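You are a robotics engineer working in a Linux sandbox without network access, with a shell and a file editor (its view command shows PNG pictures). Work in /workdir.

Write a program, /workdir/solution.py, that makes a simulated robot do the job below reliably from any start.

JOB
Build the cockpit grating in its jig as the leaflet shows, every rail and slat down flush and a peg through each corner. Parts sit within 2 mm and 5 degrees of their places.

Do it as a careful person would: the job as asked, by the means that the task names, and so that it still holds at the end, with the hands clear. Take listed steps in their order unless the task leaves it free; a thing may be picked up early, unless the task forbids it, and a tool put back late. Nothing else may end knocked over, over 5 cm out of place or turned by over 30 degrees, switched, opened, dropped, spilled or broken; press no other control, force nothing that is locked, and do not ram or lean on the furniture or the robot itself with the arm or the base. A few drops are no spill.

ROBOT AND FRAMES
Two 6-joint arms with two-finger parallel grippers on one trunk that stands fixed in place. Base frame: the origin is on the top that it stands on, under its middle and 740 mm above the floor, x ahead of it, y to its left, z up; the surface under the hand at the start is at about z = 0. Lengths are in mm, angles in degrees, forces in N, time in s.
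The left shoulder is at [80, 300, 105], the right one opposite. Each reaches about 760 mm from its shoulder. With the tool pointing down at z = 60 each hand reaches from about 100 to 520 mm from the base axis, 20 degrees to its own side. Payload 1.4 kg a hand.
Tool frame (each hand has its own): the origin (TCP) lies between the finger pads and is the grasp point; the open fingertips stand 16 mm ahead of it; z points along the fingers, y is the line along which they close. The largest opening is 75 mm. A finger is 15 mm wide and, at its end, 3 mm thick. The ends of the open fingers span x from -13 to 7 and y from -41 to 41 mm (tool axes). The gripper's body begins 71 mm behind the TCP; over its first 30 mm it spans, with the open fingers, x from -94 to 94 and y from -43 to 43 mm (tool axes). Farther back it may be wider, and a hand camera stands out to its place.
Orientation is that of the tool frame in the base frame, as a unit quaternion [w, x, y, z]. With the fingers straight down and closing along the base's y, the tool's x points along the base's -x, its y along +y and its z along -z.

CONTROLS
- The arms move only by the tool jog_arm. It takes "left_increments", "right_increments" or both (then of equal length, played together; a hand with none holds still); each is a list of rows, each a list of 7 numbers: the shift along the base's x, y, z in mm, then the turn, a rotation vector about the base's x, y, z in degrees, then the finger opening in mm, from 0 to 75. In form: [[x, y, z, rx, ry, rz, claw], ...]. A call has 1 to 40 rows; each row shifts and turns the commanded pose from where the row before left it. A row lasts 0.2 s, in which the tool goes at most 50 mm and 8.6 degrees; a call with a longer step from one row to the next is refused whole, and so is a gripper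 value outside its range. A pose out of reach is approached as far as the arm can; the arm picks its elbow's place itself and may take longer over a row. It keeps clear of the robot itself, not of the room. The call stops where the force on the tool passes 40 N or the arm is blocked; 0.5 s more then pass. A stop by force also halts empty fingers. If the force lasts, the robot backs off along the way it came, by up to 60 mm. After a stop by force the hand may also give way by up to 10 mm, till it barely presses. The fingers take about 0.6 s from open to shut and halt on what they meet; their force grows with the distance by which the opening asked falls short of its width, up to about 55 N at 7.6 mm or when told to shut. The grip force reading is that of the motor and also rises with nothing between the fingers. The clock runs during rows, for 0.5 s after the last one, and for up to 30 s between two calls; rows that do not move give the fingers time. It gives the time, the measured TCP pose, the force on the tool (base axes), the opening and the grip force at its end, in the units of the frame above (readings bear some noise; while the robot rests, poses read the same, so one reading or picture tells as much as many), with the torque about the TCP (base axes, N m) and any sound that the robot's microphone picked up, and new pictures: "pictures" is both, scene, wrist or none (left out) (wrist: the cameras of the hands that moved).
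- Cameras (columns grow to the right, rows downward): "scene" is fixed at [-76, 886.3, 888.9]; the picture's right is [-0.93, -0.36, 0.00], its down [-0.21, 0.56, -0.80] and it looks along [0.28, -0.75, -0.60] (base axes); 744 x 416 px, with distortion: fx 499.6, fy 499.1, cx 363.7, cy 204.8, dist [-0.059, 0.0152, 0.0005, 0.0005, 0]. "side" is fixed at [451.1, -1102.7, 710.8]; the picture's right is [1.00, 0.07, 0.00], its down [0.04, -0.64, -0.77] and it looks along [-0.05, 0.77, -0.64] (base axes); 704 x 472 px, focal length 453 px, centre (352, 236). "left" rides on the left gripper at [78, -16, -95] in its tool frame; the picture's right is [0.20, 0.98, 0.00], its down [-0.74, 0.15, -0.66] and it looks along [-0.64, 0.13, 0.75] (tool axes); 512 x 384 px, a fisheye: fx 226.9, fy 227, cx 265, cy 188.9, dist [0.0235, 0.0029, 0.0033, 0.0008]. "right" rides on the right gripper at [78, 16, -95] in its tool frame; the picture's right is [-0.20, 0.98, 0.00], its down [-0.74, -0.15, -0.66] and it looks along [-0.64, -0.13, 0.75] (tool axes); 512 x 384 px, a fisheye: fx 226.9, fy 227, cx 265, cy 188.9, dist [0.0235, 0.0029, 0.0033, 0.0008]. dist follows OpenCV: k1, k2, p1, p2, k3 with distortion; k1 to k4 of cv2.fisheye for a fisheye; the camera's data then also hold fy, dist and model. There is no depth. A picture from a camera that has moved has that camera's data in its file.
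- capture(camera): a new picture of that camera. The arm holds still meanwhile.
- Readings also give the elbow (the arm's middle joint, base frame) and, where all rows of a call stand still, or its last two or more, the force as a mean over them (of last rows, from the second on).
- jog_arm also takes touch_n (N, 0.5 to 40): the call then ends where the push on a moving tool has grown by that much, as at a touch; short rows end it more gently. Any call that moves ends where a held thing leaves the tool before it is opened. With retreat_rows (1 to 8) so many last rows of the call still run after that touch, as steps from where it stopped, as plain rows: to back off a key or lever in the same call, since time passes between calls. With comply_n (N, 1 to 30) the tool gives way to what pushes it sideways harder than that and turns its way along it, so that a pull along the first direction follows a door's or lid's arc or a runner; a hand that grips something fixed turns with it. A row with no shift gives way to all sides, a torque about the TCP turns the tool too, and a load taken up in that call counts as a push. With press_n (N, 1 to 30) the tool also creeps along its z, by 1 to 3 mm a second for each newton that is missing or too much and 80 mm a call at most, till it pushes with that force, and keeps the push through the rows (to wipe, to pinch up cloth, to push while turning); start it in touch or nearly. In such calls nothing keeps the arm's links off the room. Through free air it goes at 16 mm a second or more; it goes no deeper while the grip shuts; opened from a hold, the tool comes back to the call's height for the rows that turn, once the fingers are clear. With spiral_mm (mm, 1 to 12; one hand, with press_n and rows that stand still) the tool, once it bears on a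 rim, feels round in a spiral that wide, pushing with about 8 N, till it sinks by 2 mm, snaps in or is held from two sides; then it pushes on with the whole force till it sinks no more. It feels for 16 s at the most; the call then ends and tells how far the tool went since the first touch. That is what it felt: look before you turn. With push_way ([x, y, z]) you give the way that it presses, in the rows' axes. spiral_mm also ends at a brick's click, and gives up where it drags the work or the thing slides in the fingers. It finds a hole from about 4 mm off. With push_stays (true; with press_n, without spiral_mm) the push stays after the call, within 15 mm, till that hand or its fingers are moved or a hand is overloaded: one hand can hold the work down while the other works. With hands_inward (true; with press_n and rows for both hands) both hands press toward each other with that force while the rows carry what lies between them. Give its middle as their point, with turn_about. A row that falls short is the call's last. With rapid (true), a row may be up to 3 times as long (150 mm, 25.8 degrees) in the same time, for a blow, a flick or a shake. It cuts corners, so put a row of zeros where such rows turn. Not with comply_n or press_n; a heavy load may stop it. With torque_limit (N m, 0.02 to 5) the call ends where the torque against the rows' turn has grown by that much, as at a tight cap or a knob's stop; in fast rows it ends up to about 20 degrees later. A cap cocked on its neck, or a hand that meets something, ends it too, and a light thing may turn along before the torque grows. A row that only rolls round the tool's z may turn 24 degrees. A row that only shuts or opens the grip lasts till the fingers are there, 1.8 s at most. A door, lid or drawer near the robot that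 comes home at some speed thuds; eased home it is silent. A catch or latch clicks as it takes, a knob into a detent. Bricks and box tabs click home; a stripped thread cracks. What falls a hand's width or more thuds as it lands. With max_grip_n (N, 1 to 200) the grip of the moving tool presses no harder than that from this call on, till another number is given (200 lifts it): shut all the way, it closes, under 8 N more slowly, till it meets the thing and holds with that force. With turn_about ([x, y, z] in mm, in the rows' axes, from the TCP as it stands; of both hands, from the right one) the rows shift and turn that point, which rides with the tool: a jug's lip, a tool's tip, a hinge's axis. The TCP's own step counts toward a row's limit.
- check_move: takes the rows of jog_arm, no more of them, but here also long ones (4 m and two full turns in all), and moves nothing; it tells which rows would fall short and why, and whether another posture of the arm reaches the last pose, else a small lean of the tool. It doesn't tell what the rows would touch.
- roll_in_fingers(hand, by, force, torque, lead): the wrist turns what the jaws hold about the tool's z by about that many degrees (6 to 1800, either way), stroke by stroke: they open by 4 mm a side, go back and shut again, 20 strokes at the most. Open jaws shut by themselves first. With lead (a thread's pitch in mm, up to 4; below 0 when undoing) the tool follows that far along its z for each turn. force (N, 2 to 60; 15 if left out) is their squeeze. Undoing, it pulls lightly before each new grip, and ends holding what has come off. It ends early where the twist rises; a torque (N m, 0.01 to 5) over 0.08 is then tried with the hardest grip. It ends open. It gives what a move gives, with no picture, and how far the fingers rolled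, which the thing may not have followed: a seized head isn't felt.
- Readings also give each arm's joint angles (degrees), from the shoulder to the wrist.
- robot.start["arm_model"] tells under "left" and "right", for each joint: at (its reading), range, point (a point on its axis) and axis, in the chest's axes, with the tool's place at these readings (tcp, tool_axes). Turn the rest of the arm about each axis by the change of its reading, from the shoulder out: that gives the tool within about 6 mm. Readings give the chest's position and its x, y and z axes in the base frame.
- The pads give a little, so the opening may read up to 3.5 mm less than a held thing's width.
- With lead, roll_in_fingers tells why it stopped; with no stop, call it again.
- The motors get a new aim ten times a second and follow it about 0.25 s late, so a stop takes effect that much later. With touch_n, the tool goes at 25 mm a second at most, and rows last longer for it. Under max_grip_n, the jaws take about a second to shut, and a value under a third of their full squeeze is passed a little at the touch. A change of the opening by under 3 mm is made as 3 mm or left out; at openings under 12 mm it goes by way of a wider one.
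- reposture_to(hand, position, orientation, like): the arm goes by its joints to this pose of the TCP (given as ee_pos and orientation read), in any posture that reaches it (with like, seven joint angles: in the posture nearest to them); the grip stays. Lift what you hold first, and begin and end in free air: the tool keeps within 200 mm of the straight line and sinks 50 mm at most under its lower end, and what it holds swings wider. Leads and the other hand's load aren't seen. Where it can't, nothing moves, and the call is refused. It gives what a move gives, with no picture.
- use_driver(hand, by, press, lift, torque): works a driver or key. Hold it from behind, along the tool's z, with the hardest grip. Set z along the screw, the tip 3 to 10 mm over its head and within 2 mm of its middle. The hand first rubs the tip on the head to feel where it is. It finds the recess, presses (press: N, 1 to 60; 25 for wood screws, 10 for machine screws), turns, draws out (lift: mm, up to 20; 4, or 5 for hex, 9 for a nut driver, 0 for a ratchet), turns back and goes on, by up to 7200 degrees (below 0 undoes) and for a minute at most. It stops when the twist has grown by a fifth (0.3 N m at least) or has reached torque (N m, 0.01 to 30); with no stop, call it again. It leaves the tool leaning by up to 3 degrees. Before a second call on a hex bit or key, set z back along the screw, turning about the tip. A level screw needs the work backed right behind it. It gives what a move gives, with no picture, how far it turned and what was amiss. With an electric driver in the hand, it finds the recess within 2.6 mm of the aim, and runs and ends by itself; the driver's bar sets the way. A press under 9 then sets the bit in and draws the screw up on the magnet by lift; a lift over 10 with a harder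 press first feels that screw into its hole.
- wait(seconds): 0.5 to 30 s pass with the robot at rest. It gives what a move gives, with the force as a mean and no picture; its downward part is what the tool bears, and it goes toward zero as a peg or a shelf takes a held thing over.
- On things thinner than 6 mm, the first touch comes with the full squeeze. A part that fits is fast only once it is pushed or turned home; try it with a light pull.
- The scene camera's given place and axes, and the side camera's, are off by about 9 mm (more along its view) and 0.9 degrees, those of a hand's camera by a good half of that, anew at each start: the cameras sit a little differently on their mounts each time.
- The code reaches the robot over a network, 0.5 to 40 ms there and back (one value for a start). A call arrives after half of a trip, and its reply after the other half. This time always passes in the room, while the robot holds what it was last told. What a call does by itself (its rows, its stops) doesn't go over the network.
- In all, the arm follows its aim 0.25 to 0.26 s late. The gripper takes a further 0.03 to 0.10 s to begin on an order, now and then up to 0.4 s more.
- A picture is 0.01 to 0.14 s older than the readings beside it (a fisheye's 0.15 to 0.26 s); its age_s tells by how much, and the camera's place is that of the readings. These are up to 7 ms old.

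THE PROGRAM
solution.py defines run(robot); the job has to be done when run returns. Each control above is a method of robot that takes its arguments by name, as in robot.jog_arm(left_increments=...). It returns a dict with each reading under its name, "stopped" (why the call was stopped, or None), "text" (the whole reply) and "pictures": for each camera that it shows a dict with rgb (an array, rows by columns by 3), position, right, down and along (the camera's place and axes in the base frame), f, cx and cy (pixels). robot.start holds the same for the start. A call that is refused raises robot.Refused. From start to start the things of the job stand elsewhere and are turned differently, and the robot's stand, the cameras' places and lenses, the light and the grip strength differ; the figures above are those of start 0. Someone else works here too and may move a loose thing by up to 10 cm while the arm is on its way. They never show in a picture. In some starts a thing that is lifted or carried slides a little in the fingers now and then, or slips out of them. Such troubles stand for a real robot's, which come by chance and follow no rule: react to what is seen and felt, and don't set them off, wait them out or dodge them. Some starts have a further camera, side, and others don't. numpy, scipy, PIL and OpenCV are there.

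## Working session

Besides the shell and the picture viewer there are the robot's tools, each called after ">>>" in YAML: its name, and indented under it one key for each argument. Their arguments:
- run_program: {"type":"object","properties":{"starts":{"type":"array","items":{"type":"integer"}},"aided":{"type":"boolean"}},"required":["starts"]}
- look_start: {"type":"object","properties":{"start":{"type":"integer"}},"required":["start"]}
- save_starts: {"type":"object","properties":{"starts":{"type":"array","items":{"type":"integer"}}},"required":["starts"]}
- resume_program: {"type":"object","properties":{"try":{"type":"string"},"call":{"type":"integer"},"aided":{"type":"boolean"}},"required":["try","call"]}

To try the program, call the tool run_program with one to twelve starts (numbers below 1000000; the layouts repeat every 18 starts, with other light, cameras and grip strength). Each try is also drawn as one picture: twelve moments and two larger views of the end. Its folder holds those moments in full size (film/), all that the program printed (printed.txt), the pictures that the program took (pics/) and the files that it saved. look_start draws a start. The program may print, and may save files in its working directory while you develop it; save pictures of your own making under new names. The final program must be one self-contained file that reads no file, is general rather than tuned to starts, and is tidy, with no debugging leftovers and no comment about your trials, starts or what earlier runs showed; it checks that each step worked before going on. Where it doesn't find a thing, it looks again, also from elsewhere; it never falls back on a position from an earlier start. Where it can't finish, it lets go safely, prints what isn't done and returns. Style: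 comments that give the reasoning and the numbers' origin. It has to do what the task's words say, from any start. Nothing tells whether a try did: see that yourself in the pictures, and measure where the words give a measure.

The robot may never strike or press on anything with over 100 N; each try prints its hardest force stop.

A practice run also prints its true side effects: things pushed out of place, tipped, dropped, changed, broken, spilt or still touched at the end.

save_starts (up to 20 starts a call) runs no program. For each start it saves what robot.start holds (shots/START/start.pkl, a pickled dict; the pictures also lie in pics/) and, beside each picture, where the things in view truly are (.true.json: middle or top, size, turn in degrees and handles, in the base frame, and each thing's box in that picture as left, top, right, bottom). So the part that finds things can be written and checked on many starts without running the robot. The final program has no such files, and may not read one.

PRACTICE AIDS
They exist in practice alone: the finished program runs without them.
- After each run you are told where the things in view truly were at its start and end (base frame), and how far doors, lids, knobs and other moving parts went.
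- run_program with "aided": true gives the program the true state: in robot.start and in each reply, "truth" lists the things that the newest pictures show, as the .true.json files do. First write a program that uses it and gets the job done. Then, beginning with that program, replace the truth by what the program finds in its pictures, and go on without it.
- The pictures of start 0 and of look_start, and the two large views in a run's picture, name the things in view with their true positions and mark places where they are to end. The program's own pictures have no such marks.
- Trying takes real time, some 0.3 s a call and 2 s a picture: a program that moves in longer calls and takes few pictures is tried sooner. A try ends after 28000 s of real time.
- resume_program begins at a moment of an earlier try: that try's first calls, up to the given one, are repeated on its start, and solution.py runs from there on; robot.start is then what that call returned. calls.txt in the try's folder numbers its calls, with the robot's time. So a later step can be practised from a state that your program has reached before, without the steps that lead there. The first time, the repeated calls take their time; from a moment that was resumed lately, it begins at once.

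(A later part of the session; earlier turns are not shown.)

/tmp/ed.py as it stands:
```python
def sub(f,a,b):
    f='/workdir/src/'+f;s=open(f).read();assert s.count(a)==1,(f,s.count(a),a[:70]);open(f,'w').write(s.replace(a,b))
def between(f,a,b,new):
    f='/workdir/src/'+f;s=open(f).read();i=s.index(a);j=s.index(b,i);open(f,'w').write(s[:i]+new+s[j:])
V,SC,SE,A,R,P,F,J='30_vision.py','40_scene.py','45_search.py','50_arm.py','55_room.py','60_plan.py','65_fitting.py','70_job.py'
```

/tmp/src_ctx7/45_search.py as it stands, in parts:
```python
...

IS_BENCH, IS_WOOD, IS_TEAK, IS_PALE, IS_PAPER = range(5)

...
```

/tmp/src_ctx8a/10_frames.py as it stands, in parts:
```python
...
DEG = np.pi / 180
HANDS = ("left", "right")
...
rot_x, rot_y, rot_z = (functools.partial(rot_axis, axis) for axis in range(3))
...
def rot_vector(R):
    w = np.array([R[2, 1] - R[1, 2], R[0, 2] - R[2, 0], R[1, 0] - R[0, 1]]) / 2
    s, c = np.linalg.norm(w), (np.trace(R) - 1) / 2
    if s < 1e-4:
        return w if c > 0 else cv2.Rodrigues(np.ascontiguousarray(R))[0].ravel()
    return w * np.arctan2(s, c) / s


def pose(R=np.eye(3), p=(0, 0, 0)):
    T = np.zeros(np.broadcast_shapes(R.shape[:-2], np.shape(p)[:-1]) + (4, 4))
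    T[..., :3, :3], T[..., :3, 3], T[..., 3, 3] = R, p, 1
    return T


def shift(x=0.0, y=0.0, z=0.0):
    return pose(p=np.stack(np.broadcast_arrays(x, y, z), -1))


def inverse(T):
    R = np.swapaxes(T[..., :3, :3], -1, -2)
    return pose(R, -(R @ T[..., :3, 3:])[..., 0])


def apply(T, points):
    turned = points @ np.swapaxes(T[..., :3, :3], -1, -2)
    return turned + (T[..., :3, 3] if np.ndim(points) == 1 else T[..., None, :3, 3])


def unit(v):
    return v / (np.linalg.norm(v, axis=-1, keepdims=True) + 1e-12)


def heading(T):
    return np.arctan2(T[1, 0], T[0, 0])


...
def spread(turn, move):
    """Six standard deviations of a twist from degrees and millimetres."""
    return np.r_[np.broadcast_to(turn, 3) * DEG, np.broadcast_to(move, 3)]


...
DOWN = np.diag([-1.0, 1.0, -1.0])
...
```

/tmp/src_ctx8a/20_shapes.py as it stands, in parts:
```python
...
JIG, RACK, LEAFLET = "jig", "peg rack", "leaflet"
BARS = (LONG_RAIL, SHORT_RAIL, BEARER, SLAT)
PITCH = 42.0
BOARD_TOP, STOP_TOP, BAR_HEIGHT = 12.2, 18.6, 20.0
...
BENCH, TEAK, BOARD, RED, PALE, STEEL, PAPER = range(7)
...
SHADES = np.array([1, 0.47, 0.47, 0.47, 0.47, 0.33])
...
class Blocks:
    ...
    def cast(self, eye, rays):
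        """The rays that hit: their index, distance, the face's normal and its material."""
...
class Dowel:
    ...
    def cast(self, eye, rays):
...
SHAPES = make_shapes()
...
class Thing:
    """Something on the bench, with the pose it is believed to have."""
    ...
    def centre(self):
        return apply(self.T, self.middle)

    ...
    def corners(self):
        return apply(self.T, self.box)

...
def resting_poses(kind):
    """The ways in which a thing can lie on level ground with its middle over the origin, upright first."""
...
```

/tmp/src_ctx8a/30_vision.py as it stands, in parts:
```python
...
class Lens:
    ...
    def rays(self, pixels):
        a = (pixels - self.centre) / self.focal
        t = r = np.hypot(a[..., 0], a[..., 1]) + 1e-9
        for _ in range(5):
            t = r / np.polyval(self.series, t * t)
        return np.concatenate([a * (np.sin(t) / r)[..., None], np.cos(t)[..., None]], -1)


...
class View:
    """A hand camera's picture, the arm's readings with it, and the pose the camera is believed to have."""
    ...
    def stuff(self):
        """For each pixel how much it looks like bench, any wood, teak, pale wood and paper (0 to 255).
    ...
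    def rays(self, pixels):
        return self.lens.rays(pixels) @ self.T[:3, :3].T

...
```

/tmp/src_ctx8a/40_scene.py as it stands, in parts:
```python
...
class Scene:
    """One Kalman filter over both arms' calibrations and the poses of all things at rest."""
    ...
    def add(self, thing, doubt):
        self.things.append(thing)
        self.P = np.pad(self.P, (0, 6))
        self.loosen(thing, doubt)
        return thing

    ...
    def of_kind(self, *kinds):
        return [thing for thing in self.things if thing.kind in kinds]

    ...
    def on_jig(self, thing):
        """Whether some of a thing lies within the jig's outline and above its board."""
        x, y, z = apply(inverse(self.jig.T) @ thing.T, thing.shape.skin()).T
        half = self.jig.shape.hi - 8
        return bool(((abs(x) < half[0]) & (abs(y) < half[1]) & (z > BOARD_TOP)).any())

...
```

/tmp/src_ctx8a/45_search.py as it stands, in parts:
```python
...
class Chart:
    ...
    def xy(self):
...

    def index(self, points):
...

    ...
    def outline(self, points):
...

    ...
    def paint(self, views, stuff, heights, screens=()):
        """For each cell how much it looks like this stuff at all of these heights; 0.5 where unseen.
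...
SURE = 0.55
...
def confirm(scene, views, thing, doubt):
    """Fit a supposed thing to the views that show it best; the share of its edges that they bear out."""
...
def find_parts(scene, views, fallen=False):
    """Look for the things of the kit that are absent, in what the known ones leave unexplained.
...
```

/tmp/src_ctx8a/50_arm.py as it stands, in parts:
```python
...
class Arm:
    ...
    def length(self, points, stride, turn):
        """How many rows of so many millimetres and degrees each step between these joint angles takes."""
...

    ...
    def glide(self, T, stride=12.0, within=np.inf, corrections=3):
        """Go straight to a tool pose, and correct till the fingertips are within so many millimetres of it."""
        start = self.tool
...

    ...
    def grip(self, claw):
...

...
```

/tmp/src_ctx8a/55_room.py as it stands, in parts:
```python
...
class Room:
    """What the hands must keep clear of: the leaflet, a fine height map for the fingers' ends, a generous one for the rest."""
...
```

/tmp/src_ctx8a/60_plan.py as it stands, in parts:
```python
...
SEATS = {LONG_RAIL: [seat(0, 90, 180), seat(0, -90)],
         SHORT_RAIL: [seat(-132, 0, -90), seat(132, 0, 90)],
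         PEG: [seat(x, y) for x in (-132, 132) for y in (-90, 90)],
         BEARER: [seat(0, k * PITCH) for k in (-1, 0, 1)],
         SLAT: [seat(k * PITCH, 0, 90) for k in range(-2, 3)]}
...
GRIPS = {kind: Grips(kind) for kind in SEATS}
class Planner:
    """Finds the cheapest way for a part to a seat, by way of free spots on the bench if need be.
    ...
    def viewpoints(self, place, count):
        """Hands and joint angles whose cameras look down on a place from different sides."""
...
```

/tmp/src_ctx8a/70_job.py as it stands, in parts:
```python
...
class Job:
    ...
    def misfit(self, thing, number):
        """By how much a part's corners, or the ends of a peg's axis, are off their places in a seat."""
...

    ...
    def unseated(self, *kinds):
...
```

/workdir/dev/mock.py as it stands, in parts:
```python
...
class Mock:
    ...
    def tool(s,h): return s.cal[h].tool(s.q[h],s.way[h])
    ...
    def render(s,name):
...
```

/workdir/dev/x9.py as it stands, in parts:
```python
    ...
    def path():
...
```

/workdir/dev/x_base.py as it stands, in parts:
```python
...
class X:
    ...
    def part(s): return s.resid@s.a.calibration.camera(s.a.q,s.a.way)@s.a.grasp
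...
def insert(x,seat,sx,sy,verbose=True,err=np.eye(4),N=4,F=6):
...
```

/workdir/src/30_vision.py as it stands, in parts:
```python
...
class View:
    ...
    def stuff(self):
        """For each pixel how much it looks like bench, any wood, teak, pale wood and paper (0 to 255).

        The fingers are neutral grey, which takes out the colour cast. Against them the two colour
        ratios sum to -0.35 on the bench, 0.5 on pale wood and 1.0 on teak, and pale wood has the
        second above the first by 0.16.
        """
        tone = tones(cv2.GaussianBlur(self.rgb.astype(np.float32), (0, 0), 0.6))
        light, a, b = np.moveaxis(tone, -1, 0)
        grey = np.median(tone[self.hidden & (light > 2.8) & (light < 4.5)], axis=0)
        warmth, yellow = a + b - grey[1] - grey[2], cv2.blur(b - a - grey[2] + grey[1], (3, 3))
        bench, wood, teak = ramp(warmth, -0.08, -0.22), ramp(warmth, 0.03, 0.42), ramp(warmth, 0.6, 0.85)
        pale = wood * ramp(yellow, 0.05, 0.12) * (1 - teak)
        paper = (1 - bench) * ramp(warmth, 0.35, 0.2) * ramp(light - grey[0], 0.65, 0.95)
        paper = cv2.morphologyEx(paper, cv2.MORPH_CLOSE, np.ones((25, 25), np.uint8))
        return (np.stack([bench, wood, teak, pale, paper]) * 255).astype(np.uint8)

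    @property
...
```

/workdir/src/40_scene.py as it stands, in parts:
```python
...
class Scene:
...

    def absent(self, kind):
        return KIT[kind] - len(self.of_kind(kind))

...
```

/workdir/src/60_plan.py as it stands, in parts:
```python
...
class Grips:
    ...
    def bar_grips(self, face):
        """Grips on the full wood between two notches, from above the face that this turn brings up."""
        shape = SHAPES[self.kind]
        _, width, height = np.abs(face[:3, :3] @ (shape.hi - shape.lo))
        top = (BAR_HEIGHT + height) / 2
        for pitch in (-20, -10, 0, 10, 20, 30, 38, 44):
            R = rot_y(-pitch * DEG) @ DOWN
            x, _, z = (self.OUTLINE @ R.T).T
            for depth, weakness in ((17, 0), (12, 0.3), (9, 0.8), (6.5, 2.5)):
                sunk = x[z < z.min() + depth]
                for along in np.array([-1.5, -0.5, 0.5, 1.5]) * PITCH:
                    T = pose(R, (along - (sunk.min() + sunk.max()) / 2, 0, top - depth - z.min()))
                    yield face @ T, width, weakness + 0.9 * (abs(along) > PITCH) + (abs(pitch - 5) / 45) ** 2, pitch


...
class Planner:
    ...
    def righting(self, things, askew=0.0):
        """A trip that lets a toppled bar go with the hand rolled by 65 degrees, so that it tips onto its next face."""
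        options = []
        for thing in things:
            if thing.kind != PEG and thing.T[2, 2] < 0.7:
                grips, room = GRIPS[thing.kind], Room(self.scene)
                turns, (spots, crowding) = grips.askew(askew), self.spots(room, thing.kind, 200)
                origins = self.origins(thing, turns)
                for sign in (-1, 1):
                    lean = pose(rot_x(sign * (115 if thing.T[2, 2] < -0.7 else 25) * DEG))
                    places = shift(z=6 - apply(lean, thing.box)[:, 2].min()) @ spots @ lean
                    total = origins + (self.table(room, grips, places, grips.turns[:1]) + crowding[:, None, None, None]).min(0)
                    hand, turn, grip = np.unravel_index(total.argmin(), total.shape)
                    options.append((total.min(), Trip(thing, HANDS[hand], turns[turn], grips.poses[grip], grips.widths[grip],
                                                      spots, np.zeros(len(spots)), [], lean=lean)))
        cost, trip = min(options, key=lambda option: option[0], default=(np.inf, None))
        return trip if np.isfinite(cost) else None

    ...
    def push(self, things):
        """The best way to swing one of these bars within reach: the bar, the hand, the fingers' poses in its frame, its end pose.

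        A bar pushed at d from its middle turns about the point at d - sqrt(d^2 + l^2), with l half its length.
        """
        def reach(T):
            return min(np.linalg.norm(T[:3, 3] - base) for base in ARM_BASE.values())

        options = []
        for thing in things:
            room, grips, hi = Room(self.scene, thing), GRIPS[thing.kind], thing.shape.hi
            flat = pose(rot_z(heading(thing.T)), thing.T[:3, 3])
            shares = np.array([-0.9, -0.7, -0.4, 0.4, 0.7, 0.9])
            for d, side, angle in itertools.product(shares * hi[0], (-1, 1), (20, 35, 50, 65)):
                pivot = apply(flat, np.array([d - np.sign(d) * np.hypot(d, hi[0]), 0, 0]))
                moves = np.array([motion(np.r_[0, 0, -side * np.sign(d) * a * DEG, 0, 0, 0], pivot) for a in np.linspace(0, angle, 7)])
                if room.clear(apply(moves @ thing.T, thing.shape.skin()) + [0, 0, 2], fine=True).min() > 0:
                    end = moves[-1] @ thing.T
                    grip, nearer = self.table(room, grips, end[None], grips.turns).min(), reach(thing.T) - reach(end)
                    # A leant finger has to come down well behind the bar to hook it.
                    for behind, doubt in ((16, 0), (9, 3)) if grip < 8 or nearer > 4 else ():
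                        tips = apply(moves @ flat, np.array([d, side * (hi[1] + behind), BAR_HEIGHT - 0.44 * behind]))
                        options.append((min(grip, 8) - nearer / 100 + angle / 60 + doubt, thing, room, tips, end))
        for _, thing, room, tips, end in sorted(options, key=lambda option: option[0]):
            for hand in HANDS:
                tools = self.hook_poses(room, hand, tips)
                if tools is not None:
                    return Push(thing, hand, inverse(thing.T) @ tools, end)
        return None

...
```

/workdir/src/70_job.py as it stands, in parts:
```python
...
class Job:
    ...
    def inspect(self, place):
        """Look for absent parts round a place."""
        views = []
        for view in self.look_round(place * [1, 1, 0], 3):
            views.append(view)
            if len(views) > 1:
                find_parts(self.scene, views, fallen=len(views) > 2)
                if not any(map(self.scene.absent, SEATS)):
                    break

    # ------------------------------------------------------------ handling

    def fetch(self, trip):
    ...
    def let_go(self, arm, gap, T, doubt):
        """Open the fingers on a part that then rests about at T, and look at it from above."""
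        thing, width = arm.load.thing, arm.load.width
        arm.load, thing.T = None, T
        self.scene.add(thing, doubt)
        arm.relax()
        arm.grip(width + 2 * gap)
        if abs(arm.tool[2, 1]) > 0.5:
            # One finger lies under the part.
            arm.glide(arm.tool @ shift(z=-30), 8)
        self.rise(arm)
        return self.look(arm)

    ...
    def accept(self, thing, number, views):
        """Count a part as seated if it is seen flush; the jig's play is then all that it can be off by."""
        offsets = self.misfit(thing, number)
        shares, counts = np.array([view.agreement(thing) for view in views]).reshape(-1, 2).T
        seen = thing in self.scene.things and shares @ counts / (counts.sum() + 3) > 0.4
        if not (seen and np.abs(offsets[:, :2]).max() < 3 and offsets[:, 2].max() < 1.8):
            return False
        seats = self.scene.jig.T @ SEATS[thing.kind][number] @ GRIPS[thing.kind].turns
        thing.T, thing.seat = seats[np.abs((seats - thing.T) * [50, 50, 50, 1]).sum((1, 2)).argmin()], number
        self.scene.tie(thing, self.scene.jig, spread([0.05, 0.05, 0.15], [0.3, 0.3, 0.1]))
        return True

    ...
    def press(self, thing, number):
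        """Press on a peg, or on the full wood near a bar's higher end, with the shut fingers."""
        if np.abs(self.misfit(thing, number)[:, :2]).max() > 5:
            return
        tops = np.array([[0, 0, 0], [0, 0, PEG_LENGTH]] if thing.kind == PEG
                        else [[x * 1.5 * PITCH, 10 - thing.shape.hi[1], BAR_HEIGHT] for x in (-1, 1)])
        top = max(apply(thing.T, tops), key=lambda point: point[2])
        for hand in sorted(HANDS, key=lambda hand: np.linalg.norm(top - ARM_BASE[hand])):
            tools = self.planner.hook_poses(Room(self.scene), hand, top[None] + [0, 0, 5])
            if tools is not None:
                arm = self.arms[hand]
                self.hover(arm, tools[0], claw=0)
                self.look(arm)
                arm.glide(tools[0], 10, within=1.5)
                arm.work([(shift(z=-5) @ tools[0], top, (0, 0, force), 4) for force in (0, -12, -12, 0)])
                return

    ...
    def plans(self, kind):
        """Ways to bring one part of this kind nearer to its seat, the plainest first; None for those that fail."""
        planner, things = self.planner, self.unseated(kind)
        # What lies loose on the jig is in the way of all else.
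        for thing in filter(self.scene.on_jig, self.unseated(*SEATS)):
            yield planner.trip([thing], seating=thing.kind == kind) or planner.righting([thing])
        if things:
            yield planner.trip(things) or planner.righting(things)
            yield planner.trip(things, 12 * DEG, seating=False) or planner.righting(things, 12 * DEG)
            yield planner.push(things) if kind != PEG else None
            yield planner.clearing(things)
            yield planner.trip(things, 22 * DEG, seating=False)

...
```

```bash
cd /workdir && cat > /tmp/e1.py <<'EOF'
exec(open('/tmp/ed.py').read())
between(P,'        for pitch in (-20, -10, 0, 10, 20, 30, 38, 44):','\n\nGRIPS =','''        options = list(itertools.product((-20, -10, 0, 10, 20, 30, 38, 44), np.array([-1.5, -0.5, 0.5, 1.5]) * PITCH))
        if face[2, 2] > 0.5:
            # A far bar may be within reach only at the very end of its top.
            options += itertools.product((38, 44, 49), [11 - shape.his[shape.his[:, 2] == BAR_HEIGHT, 0].max()])
        for (pitch, along), (depth, weakness) in itertools.product(options, ((17, 0), (12, 0.3), (9, 0.8), (6.5, 2.5))):
            R = rot_y(-pitch * DEG) @ DOWN
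            x, _, z = (self.OUTLINE @ R.T).T
            sunk = x[z < z.min() + depth]
            T = pose(R, (along - (sunk.min() + sunk.max()) / 2, 0, top - depth - z.min()))
            leverage = 0.9 * (abs(along) > PITCH) + 0.9 * (abs(along) > 1.5 * PITCH)
            yield face @ T, width, weakness + leverage + (abs(pitch - 5) / 45) ** 2, pitch
''')
sub(P,'''                    places = shift(z=6 - apply(lean''','''                    # The lower finger can't open downward, and the bar's edge is to touch down before it does.
                    places = shift(z=4.5 - apply(lean''')
sub(P,'''            flat = pose(rot_z(heading(thing.T)), thing.T[:3, 3])
''','''            flat = pose(rot_z(heading(thing.T)), thing.centre * [1, 1, 0])
            hi = apply(inverse(flat), thing.corners).max(0)
''')
sub(P,'''            room, grips, hi = Room(self.scene, thing), GRIPS[thing.kind], thing.shape.hi
''','''            room, grips = Room(self.scene, thing), GRIPS[thing.kind]
''')
sub(P,'BAR_HEIGHT - 0.44 * behind','hi[2] - 0.44 * behind')
sub(J,'''        arm.grip(width + 2 * gap)
        if abs(arm.tool[2, 1]) > 0.5:
            # One finger lies under the part.
            arm.glide(arm.tool @ shift(z=-30), 8)
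''','''        if abs(arm.tool[2, 1]) < 0.5:
            arm.grip(width + 2 * gap)
        else:
            # One finger lies under the part. Drawn back level and barely open, the upper one tips it on.
            arm.grip(width + 2.5)
            arm.glide(shift(*-35 * unit(arm.tool[:2, 2])) @ arm.tool, 5)
''')
sub(J,'''        if np.abs(self.misfit(thing, number)[:, :2]).max() > 5:
            return
''','''        offsets = self.misfit(thing, number)
        if np.abs(offsets[:, :2]).max() > 5 or offsets[:, 2].max() < 1:
            return
''')
sub(J,'''        # What lies loose on the jig is in the way of all else.
        for thing in filter(self.scene.on_jig, self.unseated(*SEATS)):''','''        # What lies loose on the jig or across other parts is in the way of all else.
        for thing in filter(self.scene.in_the_way, self.unseated(*SEATS)):''')
sub(SC,'''    def absent(self, kind):''','''    def in_the_way(self, thing):
        return self.on_jig(thing) or thing.kind in BARS and np.sort(thing.corners[:, 2])[3] > 8

    def absent(self, kind):''')
sub(V,'IS_BENCH, IS_WOOD, IS_TEAK, IS_PALE, IS_PAPER = range(5)','IS_BENCH, IS_WOOD, IS_TEAK, IS_PALE, IS_PAPER, IS_NEW = range(6)')
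sub(V,'''        return (np.stack([bench, wood, teak, pale, paper]) * 255).astype(np.uint8)
''','''        return dict(enumerate((np.stack([bench, wood, teak, pale, paper]) * 255).astype(np.uint8)))
''')
s=open('/workdir/src/45_search.py').read()
s+='''

def mark_new_teak(scene, view):
    """Teak that no known thing accounts for speaks for another bar, any other colour against it, the rest neither way."""
    v, u = np.indices(view.hidden.shape)[:, ::2, ::2]
    materials = cast(scene.things, view.eye, view.rays(np.c_[u.ravel(), v.ravel()]))[1] // len(SHADES)
    known = np.isin(materials, (TEAK, RED)).reshape(u.shape).astype(np.uint8)
    known = cv2.resize(cv2.dilate(known, np.ones((3, 3), np.uint8)), view.hidden.shape[::-1])
    view.stuff[IS_NEW] = np.minimum(view.stuff[IS_TEAK], 255 - 127 * known)


def lowered(room, places, half_length):
    """The poses in which level bars at these places come to bear on something on both sides of their middle."""
    along = np.linspace(8, half_length - 10, 8)
    left, right = (room.coarse[room.COARSE.index(apply(places, np.outer(along, [sign, 0, 0])))] for sign in (-1, 1))
    slopes = ((right[:, None] - left[..., None]) / (along + along[:, None])).reshape(len(places), -1)
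    heights = np.repeat(left, len(along), 1) + slopes * np.repeat(along, len(along))
    bearing = np.arange(len(places)), heights.argmax(1)
    return shift(z=heights[bearing]) @ places @ pose(rot_y(-np.arctan(slopes[bearing])))


def find_fallen(scene, views, kind):
    """Look for a bar that has come to rest across other things, with any face up."""
    room, chart, half, level = Room(scene), Room.COARSE, SHAPES[kind].hi[0], 5
    for view in views:
        mark_new_teak(scene, view)
    evidence = np.array([chart.paint(views, IS_NEW, [z], scene.of_kind(LEAFLET)) for z in range(0, 75, level)]) - 0.5
    evidence[:, ~chart.outline(scene.bench)] = -0.5
    # Its middle is among the places with the most evidence within half its length.
    near = cv2.GaussianBlur(np.maximum(evidence, 0).mean(0), (0, 0), half / 2 / chart.cell)
    middles = chart.xy.reshape(-1, 2)[np.argsort(-near.ravel())[:2000]]
    core = np.array(list(itertools.product(np.linspace(3 - half, half - 3, 20), (-7, 7), (4, 16))))
    poses, scores = [], []
    for angle in np.arange(0, 180, 3) * DEG:
        poses.append(lowered(room, pose(rot_z(angle), np.c_[middles, np.zeros(len(middles))]), half))
        points = apply(poses[-1], core)
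        scores.append(evidence[(points[..., 2] / level).round().astype(int).clip(0, len(evidence) - 1),
                               *chart.index(points)].mean(1))
    poses, scores, trials = np.concatenate(poses), np.concatenate(scores), []
    ends = apply(poses, np.array([[-half, 0, 0], [half, 0, 0]]))
    while len(trials) < 5 * len(resting_poses(kind)) and scores.max() > 0.02:
        trials += [Thing(kind, poses[scores.argmax()] @ rest) for rest in resting_poses(kind)]
        scores[np.linalg.norm(ends - ends[scores.argmax()], axis=2).max(1) < 16] = 0
    shares = [confirm(scene, views, trial, spread([3, 3, 2.5], 3.5)) for trial in trials]
    if trials and max(shares) > SURE:
        scene.add(trials[np.argmax(shares)], spread(1.0, 1.5))
'''
open('/workdir/src/45_search.py','w').write(s)
sub(J,'''                if not any(map(self.scene.absent, SEATS)):
                    break
''','''                if not any(map(self.scene.absent, SEATS)):
                    return
        for kind in filter(self.scene.absent, BARS):
            find_fallen(self.scene, views, kind)
''')
EOF
python /tmp/e1.py && cat > dev/t50.py <<'EOF'
"""find_fallen on mock pictures"""
import sys,os;sys.path.insert(0,'/workdir/dev')
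import mock;from mock import *
rng=np.random.default_rng(1)
for n in map(int,sys.argv[1:]):
    m=Mock(n);s=Scene();s.bench=m.bench
    for h in HANDS: s.calibrations[h].values=m.cal[h].values.copy()
    s.P*=1e-4
    t=[t for t in m.things if t.kind in BARS][rng.integers(12)]
    for k in m.things:
        if k is not t: s.add(Thing(k.kind,k.T),spread(.1,.3))
    place=pose(rot_z(rng.uniform(0,6.3)),(rng.uniform(250,450),rng.uniform(-550,0),0));rests=resting_poses(t.kind)
    t.T=lowered(Room(s),place[None],t.shape.hi[0])[0]@rests[rng.integers(len(rests))]
    views=[]
    for h,q in Planner(s).viewpoints(t.centre*[1,1,0]+[20,20,0],3):
        m.q[h]=q;m.open[h]=0.;views.append(View(m.render(h),s.calibrations[h],q,np.zeros(6),0.))
    t0=time.time();find_parts(s,views);a=s.absent(t.kind)
    if a: find_fallen(s,views,t.kind)
    f=s.things[-1];print(n,t.kind,t.centre.round(),'tilt %.0f'%(np.arcsin(t.T[2,0])/DEG),'flat' if not a else 'fallen','FAIL' if s.absent(t.kind) else ((f.centre-t.centre).round(1),(rot_vector((inverse(t.T)@f.T)[:3,:3])/DEG).round(1)),round(time.time()-t0))
EOF
python dev/build.py dev/trace.py; export OMP_NUM_THREADS=1 OPENBLAS_NUM_THREADS=1; python dev/t50.py 0 1 2 3 4 5 6 8 9 12
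```

```text
0 long bearer [279. -28.  30.] tilt 0 fallen (array([-0.4,  0.2,  0.7]), array([  -0.1,    0.2, -180. ])) 4
1 long bearer [ 414. -324.   42.] tilt -10 fallen (array([-0. , -0. ,  0.4]), array([-0.5,  0. , -0. ])) 6
2 cross slat [ 401. -254.   30.] tilt -1 flat (array([-0. ,  0.1, -7.4]), array([180. ,   0. ,  -1.1])) 1
3 long rail [ 311. -300.   35.] tilt 1 flat (array([  3.9, -16.9, -19.2]), array([ -0.2,  -0. , 179.5])) 1
4 long rail [ 291. -406.   30.] tilt 0 flat (array([  6.4,  -5.5, -20. ]), array([  -0.1, -180. ,    0. ])) 1
5 cross slat [347. -11.  30.] tilt -0 fallen (array([-0.1, -0. ,  0.8]), array([-0.5,  0. , -0. ])) 4
6 cross slat [ 358. -398.   22.] tilt 0 flat (array([ 0. , -0.1,  0. ]), array([  -0.,    0., -180.])) 1
8 short rail [ 353. -486.   30.] tilt 0 flat (array([-139.1,  469.1,  -14. ]), array([-89.6, -10. ,  10. ])) 1
9 long bearer [373. -45.  30.] tilt -0 flat (array([ -0.1,  -2. , -20. ]), array([  0. ,  -0. , 179.9])) 1
12 cross slat [ 344. -515.   28.] tilt 13 flat (array([ -0.9,  -0.1, -17.8]), array([ -20.9,    0. , -178.5])) 1
```

```bash
cd /workdir && wc -l src/*.py dev/*.py && ls runs | tail -20
```

```text
   241 src/10_frames.py
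   245 src/20_shapes.py
   359 src/30_vision.py
   165 src/40_scene.py
   317 src/45_search.py
   172 src/50_arm.py
   155 src/55_room.py
   306 src/60_plan.py
    76 src/65_fitting.py
   482 src/70_job.py
    26 dev/base0.py
     6 dev/build.py
    22 dev/col.py
    12 dev/h.py
    54 dev/kin.py
    30 dev/layouts.py
    11 dev/lib.py
   113 dev/mock.py
    13 dev/mont.py
     4 dev/o.py
    37 dev/plib.py
    28 dev/rl.py
    26 dev/s.py
    40 dev/t1.py
    17 dev/t10.py
    11 dev/t11.py
     9 dev/t12.py
     9 dev/t13.py
    10 dev/t14.py
    34 dev/t15.py
    15 dev/t16.py
    12 dev/t17.py
    26 dev/t18.py
    11 dev/t19.py
    13 dev/t2.py
     8 dev/t20.py
    19 dev/t21.py
     7 dev/t22.py
    10 dev/t23.py
    17 dev/t24.py
    25 dev/t25.py
    10 dev/t26.py
    12 dev/t27.py
    10 dev/t28.py
    30 dev/t29.py
    18 dev/t3.py
    18 dev/t30.py
    17 dev/t31.py
    20 dev/t32.py
    19 dev/t33.py
    16 dev/t34.py
    22 dev/t35.py
    22 dev/t36.py
    13 dev/t37.py
    13 dev/t38.py
    22 dev/t39.py
    48 dev/t4.py
    35 dev/t40.py
    11 dev/t41.py
    11 dev/t42.py
    11 dev/t43.py
     8 dev/t44.py
    17 dev/t45.py
    37 dev/t46.py
    12 dev/t47.py
    23 dev/t48.py
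    21 dev/t49.py
    33 dev/t5.py
    19 dev/t50.py
    16 dev/t6.py
    38 dev/t7.py
    15 dev/t8.py
    19 dev/t9.py
    16 dev/top.py
   114 dev/trace.py
     8 dev/up.py
    28 dev/vis0.py
   200 dev/vis1.py
    15 dev/w.py
    24 dev/x1.py
    15 dev/x2.py
    13 dev/x3.py
    12 dev/x4.py
    14 dev/x5.py
    13 dev/x6.py
    19 dev/x7.py
    16 dev/x8.py
    35 dev/x9.py
   183 dev/x_base.py
    36 dev/y1.py
    29 dev/y2.py
     0 dev/z.py
  4619 total
024_start0
024_start1
024_start12
025_start12
026_start12
027_start10
027_start2
027_start3
027_start4
027_start5
027_start6
028_start0
029_start11
029_start18
029_start22
029_start24
029_start25
029_start28
029_start31
029_start33
```

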